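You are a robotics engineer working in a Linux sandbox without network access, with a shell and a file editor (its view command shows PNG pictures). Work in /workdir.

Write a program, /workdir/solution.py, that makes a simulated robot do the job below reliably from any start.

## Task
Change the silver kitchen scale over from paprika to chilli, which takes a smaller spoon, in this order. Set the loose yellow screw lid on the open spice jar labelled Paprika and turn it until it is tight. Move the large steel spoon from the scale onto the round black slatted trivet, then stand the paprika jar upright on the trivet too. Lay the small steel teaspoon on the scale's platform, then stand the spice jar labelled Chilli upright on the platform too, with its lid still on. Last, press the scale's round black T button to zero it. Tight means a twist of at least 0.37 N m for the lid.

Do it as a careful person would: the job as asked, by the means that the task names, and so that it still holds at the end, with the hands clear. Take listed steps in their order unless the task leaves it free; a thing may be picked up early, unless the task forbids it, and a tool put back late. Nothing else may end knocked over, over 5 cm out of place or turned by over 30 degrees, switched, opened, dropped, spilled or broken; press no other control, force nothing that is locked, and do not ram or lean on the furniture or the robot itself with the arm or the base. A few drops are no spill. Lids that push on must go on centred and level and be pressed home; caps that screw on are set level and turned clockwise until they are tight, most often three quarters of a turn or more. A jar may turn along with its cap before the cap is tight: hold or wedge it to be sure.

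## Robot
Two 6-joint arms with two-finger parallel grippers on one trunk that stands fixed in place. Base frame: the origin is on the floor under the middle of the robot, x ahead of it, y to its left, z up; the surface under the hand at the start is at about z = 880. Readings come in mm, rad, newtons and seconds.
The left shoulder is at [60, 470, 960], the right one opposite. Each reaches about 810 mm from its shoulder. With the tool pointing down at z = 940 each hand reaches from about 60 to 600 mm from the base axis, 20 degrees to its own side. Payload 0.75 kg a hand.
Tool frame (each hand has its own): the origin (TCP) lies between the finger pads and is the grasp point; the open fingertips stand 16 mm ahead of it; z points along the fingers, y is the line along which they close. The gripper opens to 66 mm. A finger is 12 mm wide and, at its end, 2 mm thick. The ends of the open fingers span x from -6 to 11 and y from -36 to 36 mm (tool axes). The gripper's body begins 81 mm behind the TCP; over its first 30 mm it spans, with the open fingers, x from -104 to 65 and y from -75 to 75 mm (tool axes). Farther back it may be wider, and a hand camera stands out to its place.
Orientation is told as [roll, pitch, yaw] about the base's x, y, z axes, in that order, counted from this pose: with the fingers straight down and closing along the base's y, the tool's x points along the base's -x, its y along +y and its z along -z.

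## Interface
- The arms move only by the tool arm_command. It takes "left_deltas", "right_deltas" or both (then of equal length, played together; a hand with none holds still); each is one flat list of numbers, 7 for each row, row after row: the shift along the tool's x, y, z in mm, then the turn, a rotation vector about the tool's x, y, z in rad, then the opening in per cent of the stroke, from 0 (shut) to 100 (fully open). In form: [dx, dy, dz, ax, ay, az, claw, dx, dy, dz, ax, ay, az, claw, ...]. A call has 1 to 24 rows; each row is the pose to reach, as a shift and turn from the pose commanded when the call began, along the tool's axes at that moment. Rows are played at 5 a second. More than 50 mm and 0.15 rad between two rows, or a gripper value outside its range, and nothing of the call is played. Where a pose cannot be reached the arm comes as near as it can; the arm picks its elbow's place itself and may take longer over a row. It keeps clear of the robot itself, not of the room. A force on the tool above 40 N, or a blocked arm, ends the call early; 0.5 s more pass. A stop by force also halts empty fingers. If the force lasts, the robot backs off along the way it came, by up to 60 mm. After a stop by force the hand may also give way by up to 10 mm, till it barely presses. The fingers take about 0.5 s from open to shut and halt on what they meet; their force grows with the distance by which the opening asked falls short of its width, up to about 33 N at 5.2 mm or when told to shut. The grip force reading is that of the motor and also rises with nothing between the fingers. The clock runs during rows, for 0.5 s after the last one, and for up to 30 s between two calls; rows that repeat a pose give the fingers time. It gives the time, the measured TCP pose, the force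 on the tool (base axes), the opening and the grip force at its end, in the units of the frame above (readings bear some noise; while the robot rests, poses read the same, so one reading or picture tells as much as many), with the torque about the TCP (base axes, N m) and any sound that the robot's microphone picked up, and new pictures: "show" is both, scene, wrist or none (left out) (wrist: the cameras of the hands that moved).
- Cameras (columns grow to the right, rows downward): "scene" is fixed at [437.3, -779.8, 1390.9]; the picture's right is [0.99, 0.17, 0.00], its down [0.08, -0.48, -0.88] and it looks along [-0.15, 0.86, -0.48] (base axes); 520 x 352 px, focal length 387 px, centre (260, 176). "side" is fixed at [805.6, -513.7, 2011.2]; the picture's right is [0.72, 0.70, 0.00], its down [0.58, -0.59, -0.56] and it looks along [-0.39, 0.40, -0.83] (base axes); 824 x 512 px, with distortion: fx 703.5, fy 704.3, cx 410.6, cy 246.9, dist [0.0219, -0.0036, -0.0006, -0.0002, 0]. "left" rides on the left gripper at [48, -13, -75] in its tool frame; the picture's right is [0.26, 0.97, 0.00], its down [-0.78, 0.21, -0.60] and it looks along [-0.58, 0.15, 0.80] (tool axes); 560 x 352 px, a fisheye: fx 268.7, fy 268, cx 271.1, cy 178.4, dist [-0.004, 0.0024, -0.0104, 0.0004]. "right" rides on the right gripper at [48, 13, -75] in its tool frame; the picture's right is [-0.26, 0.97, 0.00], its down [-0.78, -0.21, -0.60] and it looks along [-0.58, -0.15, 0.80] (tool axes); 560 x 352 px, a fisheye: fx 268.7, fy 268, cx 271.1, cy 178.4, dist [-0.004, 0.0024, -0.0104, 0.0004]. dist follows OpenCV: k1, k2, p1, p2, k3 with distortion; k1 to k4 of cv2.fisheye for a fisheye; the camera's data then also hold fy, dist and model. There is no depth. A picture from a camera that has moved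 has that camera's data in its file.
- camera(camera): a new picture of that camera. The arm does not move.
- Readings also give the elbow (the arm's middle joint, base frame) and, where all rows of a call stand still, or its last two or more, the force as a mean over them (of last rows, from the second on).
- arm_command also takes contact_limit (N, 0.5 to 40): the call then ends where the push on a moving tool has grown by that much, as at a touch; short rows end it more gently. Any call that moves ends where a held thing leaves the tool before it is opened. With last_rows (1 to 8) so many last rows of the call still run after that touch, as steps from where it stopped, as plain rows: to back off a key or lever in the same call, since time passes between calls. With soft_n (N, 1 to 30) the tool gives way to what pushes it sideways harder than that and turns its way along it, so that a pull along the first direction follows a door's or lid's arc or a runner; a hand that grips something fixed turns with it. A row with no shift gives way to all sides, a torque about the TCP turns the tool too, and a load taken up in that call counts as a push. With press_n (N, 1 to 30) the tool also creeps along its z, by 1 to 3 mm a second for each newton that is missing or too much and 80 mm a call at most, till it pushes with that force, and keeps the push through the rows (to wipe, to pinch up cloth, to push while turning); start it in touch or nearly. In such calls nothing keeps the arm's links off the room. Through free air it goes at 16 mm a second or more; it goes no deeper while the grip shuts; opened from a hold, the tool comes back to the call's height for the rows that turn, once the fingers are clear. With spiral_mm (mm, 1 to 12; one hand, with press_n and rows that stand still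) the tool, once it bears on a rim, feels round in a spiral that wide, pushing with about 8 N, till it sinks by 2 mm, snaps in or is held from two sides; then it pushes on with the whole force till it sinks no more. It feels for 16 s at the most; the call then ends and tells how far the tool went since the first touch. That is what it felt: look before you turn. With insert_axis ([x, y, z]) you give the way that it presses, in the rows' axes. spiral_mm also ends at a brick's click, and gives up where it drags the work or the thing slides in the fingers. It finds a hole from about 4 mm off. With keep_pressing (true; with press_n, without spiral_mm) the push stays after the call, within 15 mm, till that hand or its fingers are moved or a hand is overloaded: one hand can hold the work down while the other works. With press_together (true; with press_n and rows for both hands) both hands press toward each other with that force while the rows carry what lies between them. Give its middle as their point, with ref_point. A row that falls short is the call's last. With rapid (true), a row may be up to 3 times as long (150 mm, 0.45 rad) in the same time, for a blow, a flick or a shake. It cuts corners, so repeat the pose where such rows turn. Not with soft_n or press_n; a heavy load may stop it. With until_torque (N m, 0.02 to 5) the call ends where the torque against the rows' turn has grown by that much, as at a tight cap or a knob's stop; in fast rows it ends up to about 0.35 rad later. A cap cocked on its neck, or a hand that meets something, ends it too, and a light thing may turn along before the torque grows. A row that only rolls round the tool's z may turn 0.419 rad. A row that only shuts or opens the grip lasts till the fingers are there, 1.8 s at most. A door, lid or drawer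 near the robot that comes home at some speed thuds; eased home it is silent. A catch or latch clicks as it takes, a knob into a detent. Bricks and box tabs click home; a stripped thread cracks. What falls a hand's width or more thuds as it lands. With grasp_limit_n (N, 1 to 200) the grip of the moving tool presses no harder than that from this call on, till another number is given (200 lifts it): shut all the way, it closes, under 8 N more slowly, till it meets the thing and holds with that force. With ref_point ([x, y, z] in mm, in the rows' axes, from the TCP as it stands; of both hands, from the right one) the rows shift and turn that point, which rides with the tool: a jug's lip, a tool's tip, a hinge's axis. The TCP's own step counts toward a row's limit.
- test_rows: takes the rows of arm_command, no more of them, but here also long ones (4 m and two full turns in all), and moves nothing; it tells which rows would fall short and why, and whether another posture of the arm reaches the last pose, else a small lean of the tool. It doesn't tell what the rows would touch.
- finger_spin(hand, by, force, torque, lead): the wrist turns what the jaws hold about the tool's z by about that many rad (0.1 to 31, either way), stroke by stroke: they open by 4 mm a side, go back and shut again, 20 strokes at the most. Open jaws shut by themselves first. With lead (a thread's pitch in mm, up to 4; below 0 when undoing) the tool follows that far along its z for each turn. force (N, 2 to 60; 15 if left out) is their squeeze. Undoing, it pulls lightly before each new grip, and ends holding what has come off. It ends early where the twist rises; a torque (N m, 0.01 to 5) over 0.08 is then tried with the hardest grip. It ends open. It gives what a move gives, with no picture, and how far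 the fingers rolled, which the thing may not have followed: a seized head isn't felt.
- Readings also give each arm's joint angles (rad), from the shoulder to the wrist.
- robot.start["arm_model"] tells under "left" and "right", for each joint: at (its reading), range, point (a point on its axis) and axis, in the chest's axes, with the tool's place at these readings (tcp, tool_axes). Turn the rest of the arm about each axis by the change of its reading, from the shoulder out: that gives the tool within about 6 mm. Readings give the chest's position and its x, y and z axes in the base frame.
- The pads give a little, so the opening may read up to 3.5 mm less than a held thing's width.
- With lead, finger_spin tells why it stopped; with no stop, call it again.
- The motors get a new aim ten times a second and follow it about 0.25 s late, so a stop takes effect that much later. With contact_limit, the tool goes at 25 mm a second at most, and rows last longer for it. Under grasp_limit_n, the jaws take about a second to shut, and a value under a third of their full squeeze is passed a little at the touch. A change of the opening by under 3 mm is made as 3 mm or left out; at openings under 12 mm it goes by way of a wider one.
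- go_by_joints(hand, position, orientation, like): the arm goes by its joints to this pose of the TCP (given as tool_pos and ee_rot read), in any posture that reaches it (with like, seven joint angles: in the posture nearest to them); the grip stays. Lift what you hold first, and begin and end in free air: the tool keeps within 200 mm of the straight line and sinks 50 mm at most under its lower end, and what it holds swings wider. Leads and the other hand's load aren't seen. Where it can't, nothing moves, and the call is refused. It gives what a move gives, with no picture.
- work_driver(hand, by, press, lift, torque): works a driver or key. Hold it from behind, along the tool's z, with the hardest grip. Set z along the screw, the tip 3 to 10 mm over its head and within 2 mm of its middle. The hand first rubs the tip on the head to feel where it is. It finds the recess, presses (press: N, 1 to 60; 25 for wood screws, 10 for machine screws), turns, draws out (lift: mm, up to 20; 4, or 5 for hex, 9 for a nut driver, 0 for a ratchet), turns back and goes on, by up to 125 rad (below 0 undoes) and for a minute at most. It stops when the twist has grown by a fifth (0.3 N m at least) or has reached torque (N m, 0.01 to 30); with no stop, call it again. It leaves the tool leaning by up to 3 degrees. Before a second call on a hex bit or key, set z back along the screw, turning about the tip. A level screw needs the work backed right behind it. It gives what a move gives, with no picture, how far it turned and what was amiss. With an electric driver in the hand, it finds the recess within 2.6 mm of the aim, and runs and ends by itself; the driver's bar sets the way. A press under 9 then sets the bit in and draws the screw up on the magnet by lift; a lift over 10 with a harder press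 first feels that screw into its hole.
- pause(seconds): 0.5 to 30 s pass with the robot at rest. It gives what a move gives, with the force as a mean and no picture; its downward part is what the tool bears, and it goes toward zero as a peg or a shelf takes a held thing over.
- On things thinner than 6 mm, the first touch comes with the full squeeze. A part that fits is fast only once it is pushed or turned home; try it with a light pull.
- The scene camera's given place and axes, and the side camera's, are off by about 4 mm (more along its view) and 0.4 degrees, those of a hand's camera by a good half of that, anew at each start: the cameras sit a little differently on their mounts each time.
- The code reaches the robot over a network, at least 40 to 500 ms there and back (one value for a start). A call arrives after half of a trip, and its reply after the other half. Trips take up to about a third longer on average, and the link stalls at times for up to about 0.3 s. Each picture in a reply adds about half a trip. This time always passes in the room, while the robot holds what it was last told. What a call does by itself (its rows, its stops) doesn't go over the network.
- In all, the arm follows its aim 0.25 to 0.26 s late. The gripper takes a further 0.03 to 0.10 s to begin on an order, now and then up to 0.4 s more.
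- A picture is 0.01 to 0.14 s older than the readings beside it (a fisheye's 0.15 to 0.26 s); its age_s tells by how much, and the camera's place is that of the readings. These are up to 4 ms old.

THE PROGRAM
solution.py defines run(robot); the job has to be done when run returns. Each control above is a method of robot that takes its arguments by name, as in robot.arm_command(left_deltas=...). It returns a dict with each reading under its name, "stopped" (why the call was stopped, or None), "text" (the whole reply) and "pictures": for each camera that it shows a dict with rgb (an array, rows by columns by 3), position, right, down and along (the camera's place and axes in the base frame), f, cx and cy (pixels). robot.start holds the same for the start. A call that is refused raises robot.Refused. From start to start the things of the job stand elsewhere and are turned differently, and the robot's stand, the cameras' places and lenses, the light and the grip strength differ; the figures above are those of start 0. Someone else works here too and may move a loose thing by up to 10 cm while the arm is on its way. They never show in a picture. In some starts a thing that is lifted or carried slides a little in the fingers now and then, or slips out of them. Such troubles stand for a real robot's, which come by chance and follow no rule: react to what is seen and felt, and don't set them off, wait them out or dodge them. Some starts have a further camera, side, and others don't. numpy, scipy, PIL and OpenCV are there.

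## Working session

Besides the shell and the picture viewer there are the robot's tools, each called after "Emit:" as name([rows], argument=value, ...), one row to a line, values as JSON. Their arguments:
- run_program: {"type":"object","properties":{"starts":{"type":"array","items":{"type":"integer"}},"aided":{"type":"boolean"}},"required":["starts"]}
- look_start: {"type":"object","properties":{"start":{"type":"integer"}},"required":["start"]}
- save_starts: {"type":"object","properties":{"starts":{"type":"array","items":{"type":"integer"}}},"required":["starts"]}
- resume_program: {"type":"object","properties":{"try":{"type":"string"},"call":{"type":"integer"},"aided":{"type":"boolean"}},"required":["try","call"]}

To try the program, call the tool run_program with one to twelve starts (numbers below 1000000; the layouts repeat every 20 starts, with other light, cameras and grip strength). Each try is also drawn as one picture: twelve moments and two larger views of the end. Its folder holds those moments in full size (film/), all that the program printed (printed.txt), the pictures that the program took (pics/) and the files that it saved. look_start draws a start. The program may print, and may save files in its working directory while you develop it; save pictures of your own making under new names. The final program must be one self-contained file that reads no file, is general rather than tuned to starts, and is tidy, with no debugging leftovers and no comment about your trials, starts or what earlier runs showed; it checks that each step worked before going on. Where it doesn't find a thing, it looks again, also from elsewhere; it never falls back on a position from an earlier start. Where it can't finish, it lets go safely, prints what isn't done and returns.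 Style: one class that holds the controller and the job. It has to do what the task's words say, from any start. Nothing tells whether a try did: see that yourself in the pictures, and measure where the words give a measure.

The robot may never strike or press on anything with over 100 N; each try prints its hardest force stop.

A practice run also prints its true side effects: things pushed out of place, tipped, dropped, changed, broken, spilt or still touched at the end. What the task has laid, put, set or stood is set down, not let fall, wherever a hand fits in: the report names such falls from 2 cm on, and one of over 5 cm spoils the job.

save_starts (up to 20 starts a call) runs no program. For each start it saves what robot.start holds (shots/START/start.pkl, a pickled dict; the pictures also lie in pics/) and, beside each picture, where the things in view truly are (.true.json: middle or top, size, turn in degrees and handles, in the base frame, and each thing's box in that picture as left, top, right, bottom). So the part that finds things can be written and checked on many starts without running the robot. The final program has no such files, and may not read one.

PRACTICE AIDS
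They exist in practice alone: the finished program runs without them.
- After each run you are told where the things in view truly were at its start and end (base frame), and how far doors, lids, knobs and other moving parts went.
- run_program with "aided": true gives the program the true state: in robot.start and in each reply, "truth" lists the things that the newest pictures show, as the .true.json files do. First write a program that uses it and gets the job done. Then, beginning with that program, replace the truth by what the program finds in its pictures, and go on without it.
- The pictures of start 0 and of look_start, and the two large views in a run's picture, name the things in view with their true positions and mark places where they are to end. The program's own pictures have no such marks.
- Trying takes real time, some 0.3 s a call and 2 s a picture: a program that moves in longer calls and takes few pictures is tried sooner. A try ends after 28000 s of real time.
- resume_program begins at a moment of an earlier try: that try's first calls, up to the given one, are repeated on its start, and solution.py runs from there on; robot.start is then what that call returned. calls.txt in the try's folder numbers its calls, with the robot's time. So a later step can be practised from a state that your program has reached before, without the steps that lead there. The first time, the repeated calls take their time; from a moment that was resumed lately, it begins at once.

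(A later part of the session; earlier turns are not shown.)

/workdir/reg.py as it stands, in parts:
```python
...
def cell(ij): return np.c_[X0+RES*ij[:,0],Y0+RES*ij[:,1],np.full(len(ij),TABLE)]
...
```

View /workdir/tmp/a.png

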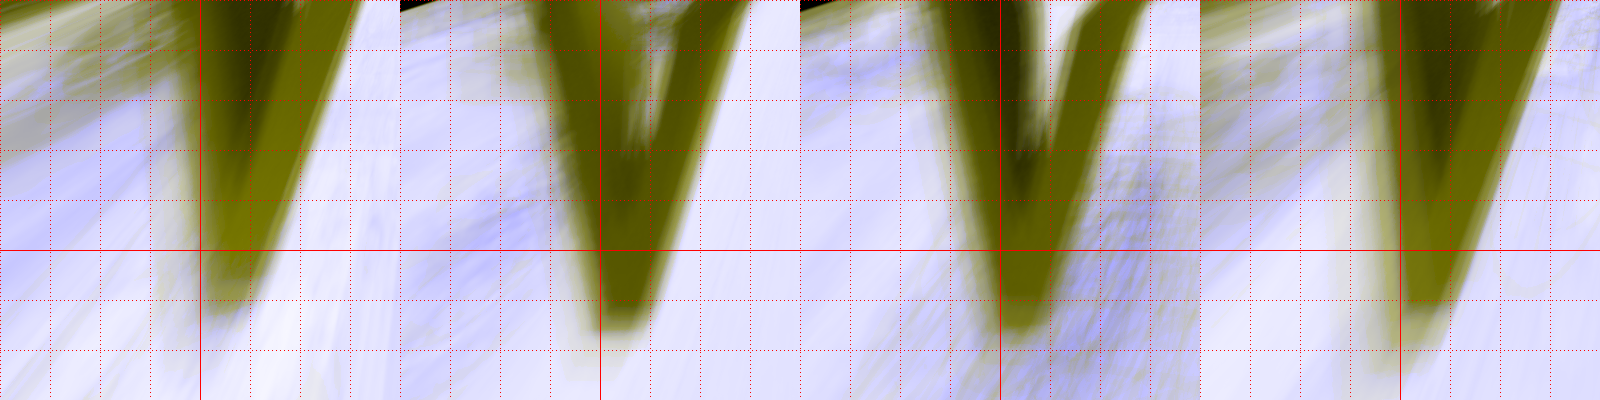

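```bash
mkdir -p /workdir/src; cd /workdir/src; cat > a_geom.py <<'E'
import math
from types import SimpleNamespace

import cv2
import numpy as np
from scipy.linalg import block_diag
from scipy.spatial.transform import Rotation

HANDS = ("left", "right")
JOINTS = [0, 1, 3, 4, 5, 6]             # the readings carry a dummy third joint
UP = np.array([0.0, 0.0, 1.0])
DOWN = np.diag([-1.0, 1.0, -1.0])       # tool axes with the fingers straight down
TABLE = 880.0
DEG = math.pi / 180

# The map of the counter's wood grain: corner, cell size and cell counts.
MAP_CORNER = np.array([170.0, -520.0])
MAP_CELL = 1.25
MAP_SHAPE = (380, 900)

# How far the command has to lead each joint before it moves forward or back.
LEAD_FORWARD = np.array([0.2, 0.5, 0.75, 0.2, 0.25, 0.3]) * DEG
LEAD_BACK = np.array([-0.2, -1.4, -0.35, -0.2, -0.25, -0.3]) * DEG

# Spread of an arm's calibration: joint zeros, sag of shoulder, elbow and wrist,
# shift and turn of the hand, height of the base; then of one pose about it.
CALIBRATION_SPREAD = np.r_[[2.5 * DEG] * 6, [0.7 * DEG] * 3, [1.5] * 3, [0.3 * DEG] * 3, 3.0]
POSE_SPREAD = np.r_[[1.0] * 3, [0.25 * DEG] * 3]


# ---------------------------------------------------------------- geometry

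def turn(vector):
    """Rotation matrix of a rotation vector."""
    return cv2.Rodrigues(np.asarray(vector, float))[0]


def turn_vector(matrix):
    return Rotation.from_matrix(matrix).as_rotvec()


def nearest_rotation(matrix):
    u, _, v = np.linalg.svd(np.asarray(matrix, float))
    return u @ v


def unit(vector):
    return vector / np.linalg.norm(vector, axis=-1, keepdims=True)


def wrap(angle, period=2 * math.pi):
    return (angle + period / 2) % period - period / 2


def heading(angle):
    return np.array([math.cos(angle), math.sin(angle), 0.0])


def bearing(vector):
    return math.atan2(vector[1], vector[0])


def at_height(point, z):
    return np.array([point[0], point[1], z], float)


def apart(a, b):
    """Distance between two points as seen from above."""
    return math.hypot(a[0] - b[0], a[1] - b[1])


def tool_axes(yaw, lean=0.0):
    """Tool axes with the fingers leaning from straight down toward the heading yaw."""
    return turn(UP * yaw) @ turn([0, -lean, 0]) @ DOWN


def angle_about(axis, a, b):
    cross = (axis[0] * (a[1] * b[2] - a[2] * b[1]) + axis[1] * (a[2] * b[0] - a[0] * b[2])
             + axis[2] * (a[0] * b[1] - a[1] * b[0]))
    return math.atan2(cross, a @ b - (a @ axis) * (b @ axis))


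# -------------------------------------------------------------- kinematics

def make_arm(start, hand):
    model = start["arm_model"][hand]
    chest, origin = np.array(start["chest axes"], float).T, np.array(start["chest position"], float)
    picture = start["pictures"][hand]
    axes = Rotation.from_euler("xyz", start[hand + "_ee_rot"]).as_matrix() @ DOWN
    camera = nearest_rotation(np.array([picture[k] for k in ("right", "down", "along")]).T)
    return SimpleNamespace(
        hand=hand, at=np.array(model["at"])[JOINTS], range=np.array(model["range"])[JOINTS],
        point=np.array(model["point"])[JOINTS] @ chest.T + origin,
        axis=unit(np.array(model["axis"])[JOINTS] @ chest.T),
        tcp=chest @ model["tcp"] + origin, axes=nearest_rotation(chest @ np.array(model["tool_axes"]).T),
        camera_place=axes.T @ (picture["position"] - np.array(start[hand + "_tool_pos"])),
        camera_axes=axes.T @ camera, calibration=np.zeros(len(CALIBRATION_SPREAD)),
        residue=np.zeros(6), lead=np.array([LEAD_FORWARD, LEAD_BACK]), claw=100.0, aim=None, adrift=False)


def chain(arm, q):
    """Nominal tool place and axes at the joint angles q, and each joint's point and axis."""
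    rotation, shift, points, axes = np.eye(3), np.zeros(3), [], []
    for point, axis, angle in zip(arm.point, arm.axis, q - arm.at):
        points.append(rotation @ point + shift)
        axes.append(rotation @ axis)
        rotation = rotation @ turn(axis * angle)
        shift = points[-1] - rotation @ point
    return rotation @ arm.tcp + shift, rotation @ arm.axes, np.array(points), np.array(axes)


def unchain(arm, place, axes, near, margin=0.0):
    """Nominal joint angles nearest to `near` for a tool pose, or None if there are none."""
    whole, axis = axes @ arm.axes.T, arm.axis
    upper, fore = arm.point[2] - arm.point[1], arm.point[4] - arm.point[2]
    wrist = place + whole @ (arm.point[4] - arm.tcp) - arm.point[1]
    lengths = np.linalg.norm(upper), np.linalg.norm(fore)
    if np.linalg.norm(wrist) > sum(lengths) - 0.5 - 100 * margin:
        return None
    waist = angle_about(axis[0], upper + fore, wrist)
    bend = angle_about(axis[2], upper, fore)
    cosine = (wrist @ wrist - upper @ upper - fore @ fore) / (2 * lengths[0] * lengths[1])
    elbow = math.copysign(math.acos(max(cosine, -1)), bend) - bend
    shoulder = angle_about(axis[1], upper + turn(axis[2] * elbow) @ fore, turn(-axis[0] * waist) @ wrist)
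    rest = (turn(axis[0] * waist) @ turn(axis[1] * shoulder) @ turn(axis[2] * elbow)).T @ whole
    found = []
    for sign in (1, -1):
        pitch = sign * math.acos(np.clip(axis[3] @ rest @ axis[5], -1, 1)) - angle_about(axis[4], axis[3], axis[5])
        roll = angle_about(axis[3], turn(axis[4] * pitch) @ axis[5], rest @ axis[5])
        spin = angle_about(axis[5], axis[4], (turn(axis[3] * roll) @ turn(axis[4] * pitch)).T @ rest @ axis[4])
        q = wrap(arm.at + [waist, shoulder, elbow, roll, pitch, spin])
        if np.all(q > arm.range[:, 0] + margin) and np.all(q < arm.range[:, 1] - margin):
            found.append(q)
    return min(found, key=lambda q: np.abs(q - near)[:5].sum(), default=None)


def calibrated(arm, q):
    """True tool pose at the joint readings q, and how it changes with the calibration."""
    x = arm.calibration
    place, _, points, axes = chain(arm, q)
    load = np.zeros((6, 3))
    for column, (joint, middle, span) in enumerate(((1, (points[2] + points[4] + place) / 3, 400.0),
                                                    (2, (points[4] + place) / 2, 300.0), (4, place, 400.0))):
        load[joint, column] = -np.cross(axes[joint], middle - points[joint])[2] / span
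    place, tool, points, axes = chain(arm, q + x[:6] + load @ x[6:9])
    joints = np.vstack([np.cross(axes, place - points).T, axes.T])
    slope = np.hstack([joints, joints @ load, block_diag(tool, tool), np.r_[UP, 0, 0, 0][:, None]])
    return place + tool @ x[9:12] + UP * x[15], tool @ turn(x[12:15]), slope


def true_pose(arm, q, residue=None):
    place, axes, _ = calibrated(arm, q)
    residue = arm.residue if residue is None else residue
    return place + residue[:3], turn(residue[3:]) @ axes


def joints_for(arm, place, axes, near, margin=0.0):
    """Joint readings at which the tool truly has this pose, or None."""
    q = unchain(arm, place, axes, near, margin)
    if q is None:
        q = unchain(arm, place + 25 * unit(arm.point[1] - place + 200 * axes[:, 2]), axes, near)
    for _ in range(3):
        if q is None:
            return None
        nominal, true = chain(arm, q), true_pose(arm, q)
        q = unchain(arm, place - true[0] + nominal[0], nominal[1] @ true[1].T @ axes, q, margin)
    return q


# ----------------------------------------------------------------- cameras

def make_view(picture, arm, q):
    return SimpleNamespace(
        rgb=picture["rgb"], focal=np.array([picture["f"], picture.get("fy", picture["f"])]),
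        centre=np.array([picture["cx"], picture["cy"]]), lens=[float(k) for k in picture["dist"]],
        arm=arm, q=q, residue=np.zeros(6), place=None, axes=None, tool=None)


def pose_view(view):
    """Place a view's camera by its arm's calibration and the view's own residue."""
    view.tool = place, axes = true_pose(view.arm, view.q, view.residue)
    view.place, view.axes = place + axes @ view.arm.camera_place, axes @ view.arm.camera_axes


def lens_factor(view, angle):
    k, square = view.lens, angle * angle
    return 1 + square * (k[0] + square * (k[1] + square * (k[2] + square * k[3])))


def project(view, points):
    """Pixels at which the fisheye shows these points."""
    local = (points - view.place) @ view.axes
    radius = np.hypot(local[..., 0], local[..., 1]) + 1e-9
    angle = np.minimum(np.arctan2(radius, local[..., 2]), 1.4)
    return local[..., :2] * (angle * lens_factor(view, angle) / radius)[..., None] * view.focal + view.centre


def sample(image, pixels, outside=0, smooth=cv2.INTER_LINEAR):
    return cv2.remap(image, pixels.astype(np.float32), None, smooth, borderValue=[outside] * 4)


def plane_grid(corner, shape, cell, z):
    x, y = (corner[k] + cell * np.arange(shape[k]) for k in (0, 1))
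    return np.stack(np.broadcast_arrays(x[:, None], y[None, :], float(z)), -1)


def blur(image, sigma):
    return cv2.GaussianBlur(image, (0, 0), sigma)


def masked_blur(image, mask, sigma):
    return blur(image * mask, sigma) / (blur(mask, sigma) + 1e-4)


def shrink(mask, size):
    return cv2.erode(mask.astype(np.uint8), np.ones((size, size)), borderValue=0) > 0


def grow(mask, size):
    return cv2.dilate(mask.astype(np.uint8), np.ones((size, size))) > 0


def read_colours(view):
    """Log brightness, and the two log colour ratios taken relative to the counter's wood."""
    log = np.log(blur(view.rgb.astype(np.float32), 0.7) + 4)
    red, warm, light = log[..., 0] - log[..., 1], log[..., 1] - log[..., 2], log[..., 1]
    likely = (red > 0.15) & (red < 0.7) & (warm > 0.3) & (warm < 1.5) & (log[..., 0] > 4.2)
    usual = [np.median(c[likely]) for c in (red, warm, light)] if likely.sum() > 500 else [0.4, 0.8, 4.9]
    view.red, view.warm, view.light, view.usual = red - usual[0], warm - usual[1], light - usual[2], usual
    wood = (abs(view.red) < 0.12) & (abs(view.warm) < 0.3) & (abs(view.light) < 0.55)
    view.wood = cv2.morphologyEx(wood.astype(np.uint8), cv2.MORPH_CLOSE, np.ones((3, 3))) > 0


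# ----------------------------------------------------------- the grain map

def grain_of(view):
    """A view's wood grain laid out on the map's cells, with a weight for each cell."""
    grid = plane_grid(MAP_CORNER, MAP_SHAPE, MAP_CELL, TABLE)
    pixels = project(view, grid)
    pixel_size = ((grid - view.place) ** 2).sum(-1) / max(view.place[2] - TABLE, 1) / view.focal[0]
    mask = ((sample(shrink(view.wood, 5).astype(np.float32), pixels) > 0.99) & (pixel_size < 3.2)).astype(np.float32)
    light = np.log(view.rgb[..., :2].astype(np.float32).sum(-1) + 10)
    flat = np.where(pixel_size < 0.7, sample(blur(light, 1.0), pixels), sample(light, pixels, smooth=cv2.INTER_CUBIC))
    band = masked_blur(flat, mask, 0.9) - masked_blur(flat, mask, 3.5)
    band = np.clip(band / np.sqrt(masked_blur(band * band, mask, 8) + 1e-5), -2.5, 2.5) * mask
    return band, (mask / np.maximum(pixel_size, 1.0) ** 3).astype(np.float32)


def match_grain(first, second, reach, step, half=15):
    """Points of one grain picture and where the other shows them, within `reach` cells."""
    size = 2 * half + 1
    cover = [cv2.blur((weight > 0).astype(np.float32), (size, size)) for _, weight in (first, second)]
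    padded, pairs = np.pad(second[0], reach + half), []
    for i in range(half, MAP_SHAPE[0] - half, step):
        for j in range(half, MAP_SHAPE[1] - half, step):
            if cover[0][i, j] < 0.6 or cover[1][i, j] < 0.5:
                continue
            patch = first[0][i - half:i + half + 1, j - half:j + half + 1]
            window = padded[i:i + size + 2 * reach, j:j + size + 2 * reach]
            score = cv2.matchTemplate(window, patch, cv2.TM_CCORR) / ((patch * patch).sum() + 1e-3)
            a, b = np.unravel_index(score.argmax(), score.shape)
            if min(a, b) < 1 or max(a, b) >= 2 * reach or score[a, b] < 0.35:
                continue
            s = score[a - 1:a + 2, b - 1:b + 2]
            mixed = (s[2, 2] + s[0, 0] - s[0, 2] - s[2, 0]) / 4
            curve = -np.array([[s[2, 1] + s[0, 1] - 2 * s[1, 1], mixed], [mixed, s[1, 2] + s[1, 0] - 2 * s[1, 1]]])
            if np.linalg.det(curve) > 1e-5:
                fine = np.clip(np.linalg.solve(curve, [s[2, 1] - s[0, 1], s[1, 2] - s[1, 0]]) / 2, -1, 1)
                pairs.append([[i, j], [i + a - reach + fine[0], j + b - reach + fine[1]]])
    flat = np.reshape(pairs, (-1, 2, 2)) * MAP_CELL + MAP_CORNER
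    points = np.concatenate([flat, np.full((len(flat), 2, 1), TABLE)], -1)
    return points[:, 0], points[:, 1]


def sight_lines(view, points):
    return unit((points - view.place) @ view.axes)


def on_counter(view, lines):
    """Where sight lines meet the counter, and how that changes with the tool's pose."""
    ways = lines @ view.axes.T
    points = view.place + ways * ((TABLE - view.place[2]) / ways[:, 2])[:, None]
    slide = np.eye(3)[:2] - (ways[:, :2] / ways[:, 2:])[:, :, None] * UP
    return points[:, :2], np.concatenate([slide, np.cross((points - view.tool[0])[:, None], slide)], -1)
E
cat > b_ctrl.py <<'E'


class ScaleChangeover:
    """The controller of both arms and the job they do."""

    def __init__(self, robot):
        self.robot = robot
        self.now = robot.start
        self.arms = {hand: make_arm(robot.start, hand) for hand in HANDS}
        self.certainty = np.diag(np.tile(CALIBRATION_SPREAD, 2) ** -2.0)
        self.grain_sum = np.zeros(MAP_SHAPE, np.float32)
        self.grain_weight = np.zeros(MAP_SHAPE, np.float32)
        for arm in self.arms.values():
            arm.aim = chain(arm, self.joints(arm))[:2]
            arm.adrift = True

    # ------------------------------------------------------------ moving

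    def call(self, control, **arguments):
        self.now = getattr(self.robot, control)(**arguments)
        return self.now

    def joints(self, arm):
        return np.array(self.now[arm.hand + "_joint angles"])[JOINTS]

    def pose(self, arm):
        return true_pose(arm, self.joints(arm))

    def aimed_joints(self, arm):
        q = self.joints(arm)
        aimed = unchain(arm, *arm.aim, q)
        return q if aimed is None or np.abs(aimed - q).max() > 0.2 else aimed

    def lose_aim(self, arm):
        """After the robot has changed the command by itself, take it to be where the arm is."""
        arm.aim, arm.adrift = chain(arm, self.joints(arm))[:2], True

    def with_lead(self, arm, path):
        """Commands for a path of joint readings, ahead of each joint by its dead band."""
        held = self.joints(arm)
        lead, commands = self.aimed_joints(arm) - held, []
        for q in path:
            moves = np.abs(q - held) > 0.1 * DEG
            lead = np.where(moves, np.where(q > held, *arm.lead), np.clip(lead, arm.lead[1], arm.lead[0]))
            held = np.where(moves, q, held)
            commands.append(held + lead)
        return commands

    def learn_lead(self, arm, path):
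        """Note how far the command led each joint that has just moved through free air."""
        q, aimed = self.joints(arm), self.aimed_joints(arm)
        for joint in range(6):
            travel = path[-1][joint] - np.array([p[joint] for p in path[::-1]])
            travel = travel[np.abs(travel) > 0.15 * DEG]
            if not len(travel):
                continue
            side = int(travel[0] < 0)
            error = aimed[joint] - q[joint] - arm.lead[side, joint]
            if arm.adrift and abs(travel).max() > 1.5 * DEG:
                aimed[joint] -= error
            else:
                usual = (LEAD_FORWARD, LEAD_BACK)[side][joint]
                arm.lead[side, joint] = usual + np.clip(arm.lead[side, joint] + 0.7 * error - usual, -1.5 * DEG, 1.5 * DEG)
        if arm.adrift:
            arm.aim, arm.adrift = chain(arm, aimed)[:2], False

    def play(self, paths, free=True, **options):
        """Take each arm in `paths` along its joint path. Tells whether no stop cut it short."""
        starts = {hand: self.joints(self.arms[hand]) for hand in paths}
        commands = {hand: self.with_lead(self.arms[hand], path) for hand, path in paths.items()}
        count = max(map(len, commands.values()))
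        for first in range(0, count, 24):
            rows = {}
            for hand, command in commands.items():
                arm, rows[hand + "_deltas"] = self.arms[hand], []
                place, axes = arm.aim
                for k in range(first, min(first + 24, count)):
                    arm.aim = chain(arm, command[min(k, len(command) - 1)])[:2]
                    row = np.r_[axes.T @ (arm.aim[0] - place), turn_vector(axes.T @ arm.aim[1]), arm.claw]
                    rows[hand + "_deltas"] += row.tolist()
            reply = self.call("arm_command", **rows, **options)
            if reply["stopped"] or "out of reach" in reply["text"]:
                for hand in paths:
                    self.lose_aim(self.arms[hand])
                return False
        if free:
            for hand, path in paths.items():
                self.learn_lead(self.arms[hand], [starts[hand]] + list(path))
        return True

    def swing_path(self, arm, goal, start=None, stride=30.0):
        """A path that is straight in the joints, in steps that one row can take."""
        start = self.joints(arm) if start is None else start
        fine = np.linspace(start, goal, 9)
        poses = [chain(arm, q)[:2] for q in fine]
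        steps = [max(np.linalg.norm(a[0] - b[0]) / stride, np.linalg.norm(turn_vector(a[1].T @ b[1])) / 0.1)
                 for a, b in zip(poses, poses[1:])]
        return list(np.linspace(start, goal, max(1, math.ceil(8 * max(steps))) + 1)[1:])

    def line_path(self, arm, place, axes, start=None, stride=20.0):
        """A path that takes the tool straight to a true pose, or None if it is out of reach."""
        q = self.joints(arm) if start is None else start
        here, now = true_pose(arm, q)
        twist, path = turn_vector(axes @ now.T), []
        count = max(1, math.ceil(max(np.linalg.norm(place - here) / stride, np.linalg.norm(twist) / 0.1)))
        for share in np.arange(1, count + 1) / count:
            last, q = q, joints_for(arm, here + share * (place - here), turn(share * twist) @ now, q)
            if q is None or np.abs(q - last).max() > 0.7:
                return None
            path.append(q)
        return path

    def settle(self, arm, place, axes, within=1.0, tries=5):
        """Bring the tool to a true pose through free air and trim it there."""
        for _ in range(tries):
            here, now = self.pose(arm)
            miss = max(np.linalg.norm(place - here), 100 * np.linalg.norm(turn_vector(axes @ now.T)))
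            if miss < within:
                break
            path = self.line_path(arm, place, axes)
            if path is None:
                raise RuntimeError("a pose is out of the %s arm's reach" % arm.hand)
            self.play({arm.hand: path + path[-1:]})

    def set_claw(self, arm, claw, **options):
        arm.claw = float(claw)
        self.call("arm_command", **{arm.hand + "_deltas": ([0.0] * 6 + [arm.claw]) * 2}, **options)
        return self.now[arm.hand + "_finger_gap"]

    # ------------------------------------------- knowing where the hands are

    def snap(self, arm, picture=None):
        """A view from a hand's camera, placed by the arm's calibration alone."""
        picture = picture or self.robot.camera(camera=arm.hand)["pictures"][arm.hand]
        view = make_view(picture, arm, self.joints(arm))
        read_colours(view)
        pose_view(view)
        return view

    def adjust(self, views, ties, tolerances):
        """Fit both arms' calibrations and the views' poses to grain matches.

        A tie is (view index, its sight lines, other view index, its sight lines), or has None
        and map points for the last two. Gives the matches that agree and the new certainty.
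        """
        size, arms = len(CALIBRATION_SPREAD), list(self.arms.values())
        prior = block_diag(self.certainty, *[np.diag(POSE_SPREAD ** -2.0)] * len(views))
        mean = np.r_[self.anchor, np.zeros(6 * len(views))]
        state = np.concatenate([arm.calibration for arm in arms] + [view.residue for view in views])
        for tolerance in tolerances:
            slopes = np.zeros((len(views), 6, len(state)))
            for k, view in enumerate(views):
                first = size * HANDS.index(view.arm.hand)
                slopes[k, :, first:first + size] = calibrated(view.arm, view.q)[2]
                slopes[k, :, 2 * size + 6 * k:2 * size + 6 * k + 6] = np.eye(6)
            normal, pull, agreed = prior.copy(), prior @ (mean - state), np.zeros(len(views), int)
            for a, lines, b, others in ties:
                points, slope = on_counter(views[a], lines)
                slope = slope @ slopes[a]
                if b is not None:
                    others, other_slope = on_counter(views[b], others)
                    slope = slope - other_slope @ slopes[b]
                miss = others[:, :2] - points
                distance = np.linalg.norm(miss, axis=1)
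                weight = np.repeat((1 + (distance / tolerance) ** 2) ** -2.0 / max(tolerance, 0.7) ** 2, 2)
                slope = slope.reshape(-1, len(state))
                normal += slope.T @ (slope * weight[:, None])
                pull += slope.T @ (miss.ravel() * weight)
                agreed[[a] if b is None else [a, b]] += (distance < 1.5).sum()
            state = state + np.linalg.solve(normal, pull)
            for k, arm in enumerate(arms):
                arm.calibration = state[k * size:(k + 1) * size]
            for view, residue in zip(views, state[2 * size:].reshape(-1, 6)):
                view.residue = residue
                pose_view(view)
        return agreed, np.linalg.inv(np.linalg.inv(normal)[:2 * size, :2 * size])

    def add_to_map(self, view):
        band, weight = grain_of(view)
        weight = weight * (self.grain_weight < 0.6)
        self.grain_sum += band * weight
        self.grain_weight += weight

    def build_map(self, views):
        """Tie the first views together by the grain; that also calibrates the arms."""
        self.anchor = np.zeros(2 * len(CALIBRATION_SPREAD))
        for same_arm, reach, step, tolerances in ((True, 24, 36, (20, 10, 5, 3, 2)), (False, 24, 36, (20, 10, 5, 3, 2)),
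                                                  (False, 5, 28, (2, 1, 1, 1))):
            grains, ties = [grain_of(view) for view in views], []
            for a, first in enumerate(views):
                for b, second in enumerate(views[:a]):
                    if first.arm is second.arm or not same_arm:
                        own, other = match_grain(grains[a], grains[b], reach, step)
                        ties.append((a, sight_lines(first, own), b, sight_lines(second, other)))
            agreed, certainty = self.adjust(views, ties, tolerances)
        self.certainty, self.anchor = certainty, np.concatenate([arm.calibration for arm in self.arms.values()])
        for view, count in zip(views, agreed):
            view.agreed = count
            if count >= 30:
                self.add_to_map(view)

    def look(self, arm, picture=None):
        """A view placed by the grain map; it also corrects the arm's idea of its pose."""
        view = self.snap(arm, picture)
        known = self.grain_sum / (self.grain_weight + 1e-6), self.grain_weight
        for reach, tolerances in ((10, (8, 4, 2, 1)), (3, (1.5, 1, 1))):
            own, other = match_grain(grain_of(view), known, reach, 12 if view.place[2] < TABLE + 190 else 20)
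            agreed, certainty = self.adjust([view], [(0, sight_lines(view, own), None, other)], tolerances)
        self.certainty, self.anchor = certainty, np.concatenate([arm.calibration for arm in self.arms.values()])
        view.agreed, arm.residue = agreed[0], view.residue
        if view.agreed >= 40:
            self.add_to_map(view)
        return view
E
cat > z_dev.py <<'E'


import pickle, time, traceback, copy
np.set_printoptions(precision=2, suppress=True, linewidth=190)
class Dev(ScaleChangeover):
    def __init__(s, robot):
        s.log = []; s.views = []; s.verbose = False; s.tag = ''
        super().__init__(robot)
    def call(s, control, **k):
        o = super().call(control, **k)
        s.log.append((control, k, {a: b for a, b in o.items() if a not in ('pictures', 'text')},
                      {h: (a.aim, a.lead.copy()) for h, a in s.arms.items()}))
        if o['stopped'] or 'out of reach' in o['text']:
            print('  !! call', len(s.log), o['stopped'], [l for l in o['text'].split('\n') if 'reach' in l])
        return o
    def snap(s, arm, picture=None):
        v = super().snap(arm, picture); v.truth = s.now.get('truth'); v.gap = s.now[arm.hand + '_finger_gap']; v.tag = s.tag; v.ncall = len(s.log)
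        s.views.append(v); return v
    def look(s, arm, picture=None):
        v = super().look(arm, picture)
        print('  look', len(s.views) - 1, arm.hand, s.tag, v.agreed, v.residue[:3], np.degrees(v.residue[3:]))
        return v
    def save(s):
        V = [SimpleNamespace(**{k: x for k, x in vars(v).items() if k not in ('red', 'warm', 'light', 'wood')}) for v in s.views]
        pickle.dump(dict(start=s.robot.start, log=s.log, views=V, arms=s.arms), open('log.pkl', 'wb'))
    def P(s, p, yaw, lean=0): return np.array(p, float), tool_axes(yaw * DEG, lean * DEG)
    def swing(s, **goals):
        paths = {}
        for h, (p, R) in goals.items():
            a = s.arms[h]; q = joints_for(a, p, R, np.array([0, 0, 0, 0, 0.5, 0]))
            if q is None: print('unreachable', h, p); continue
            paths[h] = s.swing_path(a, q)
            paths[h] += paths[h][-1:]
        if paths: s.play(paths)
        for h, (p, R) in goals.items():
            p1, R1 = s.pose(s.arms[h]); print('swing', h, p, 'err', p1 - p, np.degrees(turn_vector(R1 @ R.T)), np.degrees(s.arms[h].lead).ravel())
def run(robot):
    s = Dev(robot)
    try:
        experiment(s)
    except Exception:
        print(traceback.format_exc())
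    finally:
        s.save()
E
cat > ../e3.py <<'E'
def experiment(s):
    L,R=s.arms['left'],s.arms['right']
    V=[s.snap(a,s.robot.start['pictures'][a.hand]) for a in (L,R)]
    for l,r in ((((250,280,1120),0,-5),((250,-120,1090),10,0)),(((260,120,1090),-10,0),((250,-280,1120),0,-5)),(((340,330,1120),-70,10),((340,-330,1120),70,10)),(((430,230,1100),-150,0),((430,-230,1100),150,0))):
        s.swing(left=s.P(*l),right=s.P(*r))
        V+=[s.snap(a) for a in (L,R)]
    t=time.process_time();s.build_map(V);print('map',time.process_time()-t)
    for v in V: print(v.agreed,v.residue[:3],np.degrees(v.residue[3:]))
    for a in (L,R): print(np.degrees(a.calibration[:9]),a.calibration[9:12],np.degrees(a.calibration[12:15]),a.calibration[15])
    s.swing(left=s.P((330,330,1100),-60),right=s.P((330,-330,1100),60))
    s.tag='fingers'
    for claw in (100,60,25,0,100):
        for a in (L,R):
            print(s.set_claw(a,claw)); s.look(a)
    T={}
    for c in ('scene','side','left','right'):
        pass
    T=s.robot.start['truth']
    get=lambda n:[np.array(t['centre']) for t in T if t['name']==n]
    jar=max(get('spice jar'),key=lambda c:c[2]);chilli=min(get('spice jar'),key=lambda c:c[2]);lid=min(get('lid'),key=lambda c:c[2])
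    s.tag='close'
    def goto(a,p,yaw,lean=0):
        P=s.P(p,yaw,lean);s.swing(**{a.hand:P});n=len(s.log);s.settle(a,*P);print('settled',len(s.log)-n,s.pose(a)[0]-P[0]);s.look(a)
    for yaw in (-150,-60,30): goto(L,at_height(jar,1045),yaw)
    goto(L,at_height(jar,1030)+[-40,40,0],-45,30)
    tea=get('teaspoon')[0]
    goto(L,at_height(tea,1040),-60)
    for yaw in (-80,10): goto(L,at_height(tea,960),yaw)
    goto(L,(300,380,1060),-20,20)
    goto(L,(330,330,1040),-30,50)
    goto(L,(330,330,1100),-60)
    tr=get('trivet')[0]
    goto(R,at_height(tr,1020),40)
    goto(R,at_height(tr,960),0)
    goto(R,at_height(tr,1060),50,40)
    goto(R,(280,-170,1060),55,75)
    goto(R,(280,-200,1090),55,0)
    goto(R,at_height(lid,1030),60,10)
    goto(R,at_height(lid,950),60,10)
E
cd ..; cat > build.sh <<'E'
#!/bin/bash
# build.sh experiment.py : development build
cd /workdir; cat src/[a-y]_*.py src/z_dev.py $1 > solution.py; cat src/[a-y]_*.py src/z_dev.py > lib.py; python3 -c "import solution"
E
chmod +x build.sh; ./build.sh e3.py; python3 - <<'E'
from lib import *
S=pickle.load(open('shots/0/start.pkl','rb'))
for h in HANDS:
    a=make_arm(S,h);rng=np.random.default_rng(0);a.calibration=rng.normal(size=16)*CALIBRATION_SPREAD
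    for k in range(5):
        q=a.at+rng.normal(size=6)*0.3
        p,R=true_pose(a,q);t=time.time();q2=joints_for(a,p,R,q);print(None if q2 is None else np.degrees(q2-q),time.time()-t)
E
```

```text
[ 0.    0.   -0.01  0.    0.    0.  ] 0.002635478973388672
[-0. -0.  0. -0. -0. -0.] 0.002326488494873047
[ 0.  0. -0. -0.  0.  0.] 0.0025446414947509766
[ 0.    0.01 -0.01  0.    0.    0.  ] 0.0034940242767333984
[-0. -0. -0. -0.  0. -0.] 0.0023937225341796875
[-0.   -0.    0.01 -0.   -0.   -0.  ] 0.002322673797607422
[-0.    0.   -0.01 -0.    0.   -0.  ] 0.0022416114807128906
[ 0.    0.   -0.01 -0.    0.    0.  ] 0.002227783203125
[ 0.   -0.01  0.01  0.   -0.    0.  ] 0.0022945404052734375
[-0.  0.  0. -0. -0. -0.] 0.0022575855255126953
```

Emit:
run_program(starts=[0], aided=true)

```text
start 0: the program ran to its end; ended at 166 s after 123 calls; force stops 0; side effects: none; picture: runs/004_start0/film.png
truly, at the start (base frame, mm): spice jar middle [363.0, 129.0, 948.0], turned 0.0 degrees; spoon middle [412.0, 219.0, 907.0], turned -2.0 degrees; trivet middle [307.0, -252.0, 889.0], turned -4.0 degrees; teaspoon middle [252.0, 233.0, 887.0], turned 103.0 degrees; kitchen scale pan top [438.0, 150.0, 898.0], turned -90.0 degrees; spice jar middle [390.0, -106.0, 930.0], turned -40.0 degrees; kitchen scale tare button middle [334.0, 95.0, 899.0], slid to -0.0 (shut 0.0, open 2.0); lid middle [390.0, -106.0, 974.0], turned -40.0 degrees; lid middle [280.0, 20.0, 889.0], turned -90.0 degrees; kitchen scale middle [420.0, 150.0, 889.0], turned -90.0 degrees; steel stone dish middle [555.0, 390.0, 895.0], turned -90.0 degrees; cherry stone middle [567.0, 386.0, 887.0], turned -74.0 degrees; pitted cherry middle [664.0, -43.0, 916.0], turned 8.0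 degrees; pitted cherry middle [665.0, -16.0, 916.0], turned 70.0 degrees; pitted cherry middle [670.0, -66.0, 916.0], turned 37.0 degrees; pitted cherry middle [682.0, 6.0, 916.0], turned -13.0 degrees
truly, at the end (base frame, mm): spice jar middle [363.0, 129.0, 948.0], turned 0.0 degrees; spoon middle [412.0, 219.0, 907.0], turned -2.0 degrees; trivet middle [307.0, -252.0, 889.0], turned -4.0 degrees; teaspoon middle [252.0, 233.0, 887.0], turned 103.0 degrees; kitchen scale pan top [438.0, 150.0, 898.0], turned -90.0 degrees; spice jar middle [390.0, -106.0, 930.0], turned -40.0 degrees; kitchen scale tare button middle [334.0, 95.0, 899.0], slid to -0.0 (shut 0.0, open 2.0); lid middle [280.0, 20.0, 889.0], turned -90.0 degrees; lid middle [390.0, -106.0, 974.0], turned -40.0 degrees; kitchen scale middle [420.0, 150.0, 889.0], turned -90.0 degrees; cherry stone middle [543.0, 398.0, 887.0], turned -90.0 degrees; steel stone dish middle [555.0, 390.0, 895.0], turned -90.0 degrees; cherry stone middle [567.0, 386.0, 887.0], turned -74.0 degrees; pitted cherry middle [665.0, -16.0, 916.0], turned 70.0 degrees; pitted cherry middle [664.0, -43.0, 916.0], turned 8.0 degrees; pitted cherry middle [670.0, -66.0, 916.0], turned 37.0 degrees
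truly, parts that move: kitchen scale tare button slides from 0 (shut) to 2 (open) mm: -0 at the start, -0 to -0 on the way, -0 at the end
 look 26 left close 225 [-0.2   0.15  0.62] [-0.02  0.05 -0.07]
swing left [ 300.  380. 1060.] err [ 0.37 -1.33  3.68] [-0.27 -0.22  0.05] [ 0.46  0.28  0.66  0.2  -0.08  0.21 -0.15 -1.39 -0.68 -0.01 -0.21 -0.43]
settled 5 [-0.11  0.88 -1.02]
  look 27 left close 120 [-0.25  0.23  0.08] [-0.12 -0.01 -0.05]
swing left [ 330.  330. 1040.] err [-2.56 -0.82  0.71] [ 0.41  0.2  -0.68] [ 0.47  0.25  0.7   0.21 -0.08  0.86 -0.11 -1.   -0.52 -0.58 -0.94 -0.12]
settled 4 [-0.06  0.21 -0.08]
  look 28 left close 154 [-0.06  0.13 -0.11] [0.14 0.01 0.  ]
swing left [ 330.  330. 1100.] err [ 3.79 -0.11  0.07] [ 0.86 -0.62 -0.53] [ 0.65  0.05  0.51  0.21 -0.25  1.76  0.09 -0.97 -0.08 -0.64 -0.91  0.05]
settled 5 [ 0.25 -0.1   1.94]
  look 29 left close 131 [-0.14 -0.05 -0.52] [-0.05  0.06  0.08]
swing right [ 307. -252. 1020.] err [1.3  3.3  3.52] [ 0.48 -0.55 -0.09] [ 0.31  0.68 -0.28 -0.75  0.7  -0.22  0.27 -0.27 -0.76 -0.7   0.78 -0.25]
settled 2 [ 0.05  0.89 -0.05]
  look 30 right close 95 [ 0.73 -0.62  0.05] [-0.14  0.03 -0.17]
swing right [ 307. -252.  960.] err [ 0.41 -0.11  0.29] [-0.16  0.08  0.29] [ 0.31  0.6  -0.06 -0.75  0.81 -0.02  0.02 -0.27 -0.76 -0.7   0.61 -0.38]
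settled 0 [ 0.41 -0.11  0.29]
  look 31 right close 284 [ 0.79 -0.35  0.44] [-0.02  0.02 -0.13]
swing right [ 307. -252. 1060.] err [-2.01 -0.7  -4.03] [-0.38  0.2   0.21] [ 0.31  0.6  -0.55 -0.63  0.81 -0.02 -0.13 -0.18 -0.76 -0.7   0.74 -0.36]
settled 3 [ 0.31 -0.57  0.36]
  look 32 right close 110 [ 0.07  0.22 -0.45] [-0.03 -0.02  0.11]
swing right [ 280. -170. 1060.] err [1.2  3.05 4.82] [-0.1  -1.17 -0.08] [-0.18  0.43 -0.02 -0.51  0.87  1.8  -0.2  -0.18 -1.26 -1.7   0.63 -0.36]
settled 5 [ 3.32 -2.9  -1.3 ]
  look 33 right close 17 [ 0.14 -0.42 -0.19] [-0.12  0.02 -0.09]
swing right [ 280. -200. 1090.] err [ 2.38 -5.06  3.59] [ 0.16 -0.54 -1.16] [-0.3   0.95 -0.15 -0.29  1.16  1.8  -0.28 -1.09 -1.38 -1.7   0.75 -0.69]
settled 5 [2.27 0.88 0.97]
  look 34 right close 139 [-0.44 -0.53 -0.04] [-0.25  0.16  0.05]
swing right [ 280.   20. 1030.] err [ 8.04  0.83 -0.72] [-0.72 -1.14 -2.36] [ 0.26  0.26 -0.39 -0.31  1.16  0.4  -0.28 -1.09  0.2  -0.51 -0.01 -0.69]
settled 5 [ 3.67 -0.61 -1.01]
  look 35 right close 74 [ 0.05 -0.25  0.2 ] [-0.33  0.08 -0.02]
swing right [280.  20. 950.] err [-0.67 -0.5   0.33] [-0.25  0.22  0.07] [ 0.18  0.26  1.25  0.25  0.06  0.4  -0.16 -2.3   0.61 -0.   -0.26 -0.59]
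settled 0 [-0.67 -0.5   0.33]
  look 36 right close 119 [ 0.68 -0.74  0.53] [-0.24 -0.06 -0.16]
```

```bash
cd /workdir; cat runs/004_start0/printed.txt | cut -c1-220
```

```text
swing left [ 250.  280. 1120.] err [-1.14  0.42  1.42] [-0.56 -0.28 -0.04] [ 0.2   0.5   0.75  0.2   0.25  0.3  -0.2  -1.4  -0.35 -0.2  -0.25 -0.3 ]
swing right [ 250. -120. 1090.] err [ 0.64 -3.23  1.77] [-0.3  -0.07  0.35] [ 0.34  0.5   0.75  0.2   0.25  0.3  -0.2  -1.4  -0.35 -0.2  -0.25 -0.3 ]
swing left [ 260.  120. 1090.] err [ 1.07 -0.25 -2.46] [ 0.64  0.14 -0.09] [ 0.21  0.12  0.75  0.2   0.25  0.39 -0.2  -1.4  -0.16 -0.06 -0.49 -0.3 ]
swing right [ 250. -280. 1120.] err [-3.62 -0.33 -3.38] [ 0.88 -0.08 -0.5 ] [ 0.34  0.5  -0.43 -0.23  1.15  0.3  -0.22 -0.63 -0.35 -0.2  -0.25 -0.68]
swing left [ 340.  330. 1120.] err [-0.76  1.31 -0.33] [-0.04  0.08 -0.03] [ 0.21  0.12  0.57  0.13  0.25  0.39 -0.06 -1.26 -0.16 -0.06 -0.51 -0.15]
swing right [ 340. -330. 1120.] err [-0.58 -1.2  -2.53] [ 0.73 -0.29 -0.17] [ 0.34  0.97 -0.43 -0.66  1.15  0.3   0.18 -0.63 -1.28 -0.2   0.49 -0.38]
swing left [ 430.  230. 1100.] err [-0.04  0.11 -1.78] [0.15 0.51 0.  ] [ 0.25 -0.07  0.57  0.13  0.04  0.39 -0.06 -1.26 -0.13 -0.17 -0.51 -0.14]
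swing right [ 430. -230. 1100.] err [ 0.95 -0.57  0.52] [-0.01  0.39 -0.01] [ 0.51  0.68 -0.43 -0.66  0.7   0.3   0.18 -0.63 -0.76 -0.67  0.49 -0.25]
map 3.5692088880000004
217 [ 0.36  0.01 -0.11] [ 0.03  0.01 -0.01]
211 [-0.06  0.55 -0.11] [-0.11  0.05  0.08]
271 [-0.15  0.25  0.22] [-0.05  0.03 -0.07]
243 [-0.21 -0.3  -0.36] [-0.11 -0.   -0.05]
246 [ 0.57 -0.42  0.15] [ 0.08 -0.05  0.01]
212 [ 0.04  0.57 -0.58] [ 0.02 -0.07  0.04]
100 [-0.15  0.01 -0.46] [-0.15 -0.01 -0.04]
87 [-0.13  0.4   0.26] [ 0.18 -0.02  0.02]
189 [-0.61 -0.23  0.08] [ 0.02 -0.05  0.13]
192 [ 0.35 -0.85  0.9 ] [-0.15 -0.09 -0.08]
[-0.2  -0.12 -0.02  1.2  -1.78  2.19  0.02  0.04 -0.02] [-2.93 -0.82  0.24] [-0.05 -0.13 -0.03] -1.0703025235820296
[ 1.08  0.89 -0.15 -4.01 -0.85 -1.11 -0.15 -0.07 -0.02] [ 1.5   3.96 -0.17] [ 0.09 -0.03 -0.02] 1.093229931460307
swing left [ 330.  330. 1100.] err [ 0.94  2.26 -1.92] [-0.03  0.06  0.05] [ 0.25 -0.07  0.27  0.13  0.04  0.67  0.26 -1.23 -0.13 -0.21 -0.28 -0.14]
swing right [ 330. -330. 1100.] err [-1.06 -0.77 -0.91] [ 0.27 -0.24 -0.48] [ 0.51  0.68 -0.75 -0.75  0.7   0.05  0.27 -0.27 -0.76 -0.67  0.86 -0.25]
66.0
  look 10 left fingers 100 [-0.07 -0.08 -0.11] [ 0.01  0.06 -0.  ]
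66.0
  look 11 right fingers 103 [-0.1   0.06 -0.2 ] [ 0.13 -0.06  0.05]
40.0
  look 12 left fingers 122 [0.34 0.07 0.15] [-0.07 -0.07 -0.02]
40.0
  look 13 right fingers 102 [0.03 0.13 0.25] [ 0.12 -0.07  0.04]
17.0
  look 14 left fingers 113 [0.02 0.33 0.02] [-0.04  0.03 -0.02]
17.0
  look 15 right fingers 88 [ 0.16  0.01 -0.12] [ 0.07  0.03 -0.01]
0.0
  look 16 left fingers 119 [0.3  0.12 0.16] [-0.06 -0.06 -0.  ]
0.0
  look 17 right fingers 94 [-0.29  0.3  -0.07] [ 0.08 -0.02  0.08]
66.0
  look 18 left fingers 128 [0.44 0.31 0.31] [-0.02 -0.11  0.08]
66.0
  look 19 right fingers 112 [-0.17 -0.19 -0.42] [0.04 0.   0.01]
swing left [ 363.  129. 1045.] err [ 1.07  2.   -0.08] [ 0.34 -0.01 -0.02] [ 0.34 -0.05  0.27  0.13  0.04  0.67  0.26 -1.23 -0.16 -0.21 -0.44 -0.02]
settled 1 [ 0.2   0.22 -0.4 ]
  look 20 left close 92 [ 0.16 -0.59  0.27] [ 0.12 -0.07  0.03]
swing left [ 363.  129. 1045.] err [-0.2  -2.58 -6.65] [ 0.36  0.47 -0.11] [ 0.34 -0.05  0.21  0.22  0.04  0.32  0.26 -1.77 -0.16 -0.21 -0.33 -0.02]
settled 3 [-0.38 -0.33  0.34]
  look 21 left close 87 [ 0.55  0.27 -0.3 ] [ 0.1  -0.05  0.02]
swing left [ 363.  129. 1045.] err [-0.15 -1.63  0.65] [-0.19 -0.16 -0.34] [ 0.21 -0.11  0.21  0.31  0.04  0.46  0.09 -2.1   0.01 -0.21 -0.33  0.19]
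settled 3 [0.38 0.68 0.05]
  look 22 left close 105 [-0.09 -0.42  0.11] [ 0.03  0.08 -0.02]
swing left [ 323.  169. 1030.] err [0.25 1.21 4.64] [-0.44 -0.36  0.33] [ 0.2  -0.11  0.5   0.31  0.04  0.48  0.09 -1.73  0.01 -0.09 -0.43 -0.05]
settled 5 [ 0.23 -0.46 -0.49]
  look 23 left close 75 [ 0.07 -0.43  0.22] [ 0.13 -0.12 -0.07]
swing left [ 252.  233. 1040.] err [-1.14  2.28 -0.67] [ 0.11 -0.32  0.59] [ 0.1   0.03  0.5   0.28  0.22  0.45  0.09 -1.43 -0.53 -0.26 -0.49 -0.43]
settled 4 [ 0.48 -0.55  0.22]
  look 24 left close 119 [ 0.26 -0.63  0.1 ] [ 0.05 -0.07  0.06]
swing left [252. 233. 960.] err [-0.49  1.36 -0.32] [ 0.15 -0.3  -0.45] [ 0.1   0.5   0.25  0.26  0.39  0.37 -0.   -1.43 -0.74 -0.01 -0.38 -0.27]
settled 1 [-0.56  0.61  0.49]
  look 25 left close 244 [-0.23 -0.16 -0.15] [0.11 0.01 0.02]
swing left [252. 233. 960.] err [ 2.   -1.87  0.31] [-0.28  0.07 -0.26] [ 0.26  0.33  0.25  0.2   0.3   0.37 -0.   -1.43 -0.79 -0.01 -0.27 -0.27]
settled 5 [-0.21  0.55 -1.57]
  look 26 left close 225 [-0.2   0.15  0.62] [-0.02  0.05 -0.07]
swing left [ 300.  380. 1060.] err [ 0.37 -1.33  3.68] [-0.27 -0.22  0.05] [ 0.46  0.28  0.66  0.2  -0.08  0.21 -0.15 -1.39 -0.68 -0.01 -0.21 -0.43]
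settled 5 [-0.11  0.88 -1.02]
  look 27 left close 120 [-0.25  0.23  0.08] [-0.12 -0.01 -0.05]
swing left [ 330.  330. 1040.] err [-2.56 -0.82  0.71] [ 0.41  0.2  -0.68] [ 0.47  0.25  0.7   0.21 -0.08  0.86 -0.11 -1.   -0.52 -0.58 -0.94 -0.12]
settled 4 [-0.06  0.21 -0.08]
  look 28 left close 154 [-0.06  0.13 -0.11] [0.14 0.01 0.  ]
swing left [ 330.  330. 1100.] err [ 3.79 -0.11  0.07] [ 0.86 -0.62 -0.53] [ 0.65  0.05  0.51  0.21 -0.25  1.76  0.09 -0.97 -0.08 -0.64 -0.91  0.05]
settled 5 [ 0.25 -0.1   1.94]
  look 29 left close 131 [-0.14 -0.05 -0.52] [-0.05  0.06  0.08]
swing right [ 307. -252. 1020.] err [1.3  3.3  3.52] [ 0.48 -0.55 -0.09] [ 0.31  0.68 -0.28 -0.75  0.7  -0.22  0.27 -0.27 -0.76 -0.7   0.78 -0.25]
settled 2 [ 0.05  0.89 -0.05]
  look 30 right close 95 [ 0.73 -0.62  0.05] [-0.14  0.03 -0.17]
swing right [ 307. -252.  960.] err [ 0.41 -0.11  0.29] [-0.16  0.08  0.29] [ 0.31  0.6  -0.06 -0.75  0.81 -0.02  0.02 -0.27 -0.76 -0.7   0.61 -0.38]
settled 0 [ 0.41 -0.11  0.29]
  look 31 right close 284 [ 0.79 -0.35  0.44] [-0.02  0.02 -0.13]
swing right [ 307. -252. 1060.] err [-2.01 -0.7  -4.03] [-0.38  0.2   0.21] [ 0.31  0.6  -0.55 -0.63  0.81 -0.02 -0.13 -0.18 -0.76 -0.7   0.74 -0.36]
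settled 3 [ 0.31 -0.57  0.36]
  look 32 right close 110 [ 0.07  0.22 -0.45] [-0.03 -0.02  0.11]
swing right [ 280. -170. 1060.] err [1.2  3.05 4.82] [-0.1  -1.17 -0.08] [-0.18  0.43 -0.02 -0.51  0.87  1.8  -0.2  -0.18 -1.26 -1.7   0.63 -0.36]
settled 5 [ 3.32 -2.9  -1.3 ]
  look 33 right close 17 [ 0.14 -0.42 -0.19] [-0.12  0.02 -0.09]
swing right [ 280. -200. 1090.] err [ 2.38 -5.06  3.59] [ 0.16 -0.54 -1.16] [-0.3   0.95 -0.15 -0.29  1.16  1.8  -0.28 -1.09 -1.38 -1.7   0.75 -0.69]
settled 5 [2.27 0.88 0.97]
  look 34 right close 139 [-0.44 -0.53 -0.04] [-0.25  0.16  0.05]
swing right [ 280.   20. 1030.] err [ 8.04  0.83 -0.72] [-0.72 -1.14 -2.36] [ 0.26  0.26 -0.39 -0.31  1.16  0.4  -0.28 -1.09  0.2  -0.51 -0.01 -0.69]
settled 5 [ 3.67 -0.61 -1.01]
  look 35 right close 74 [ 0.05 -0.25  0.2 ] [-0.33  0.08 -0.02]
swing right [280.  20. 950.] err [-0.67 -0.5   0.33] [-0.25  0.22  0.07] [ 0.18  0.26  1.25  0.25  0.06  0.4  -0.16 -2.3   0.61 -0.   -0.26 -0.59]
settled 0 [-0.67 -0.5   0.33]
  look 36 right close 119 [ 0.68 -0.74  0.53] [-0.24 -0.06 -0.16]
```

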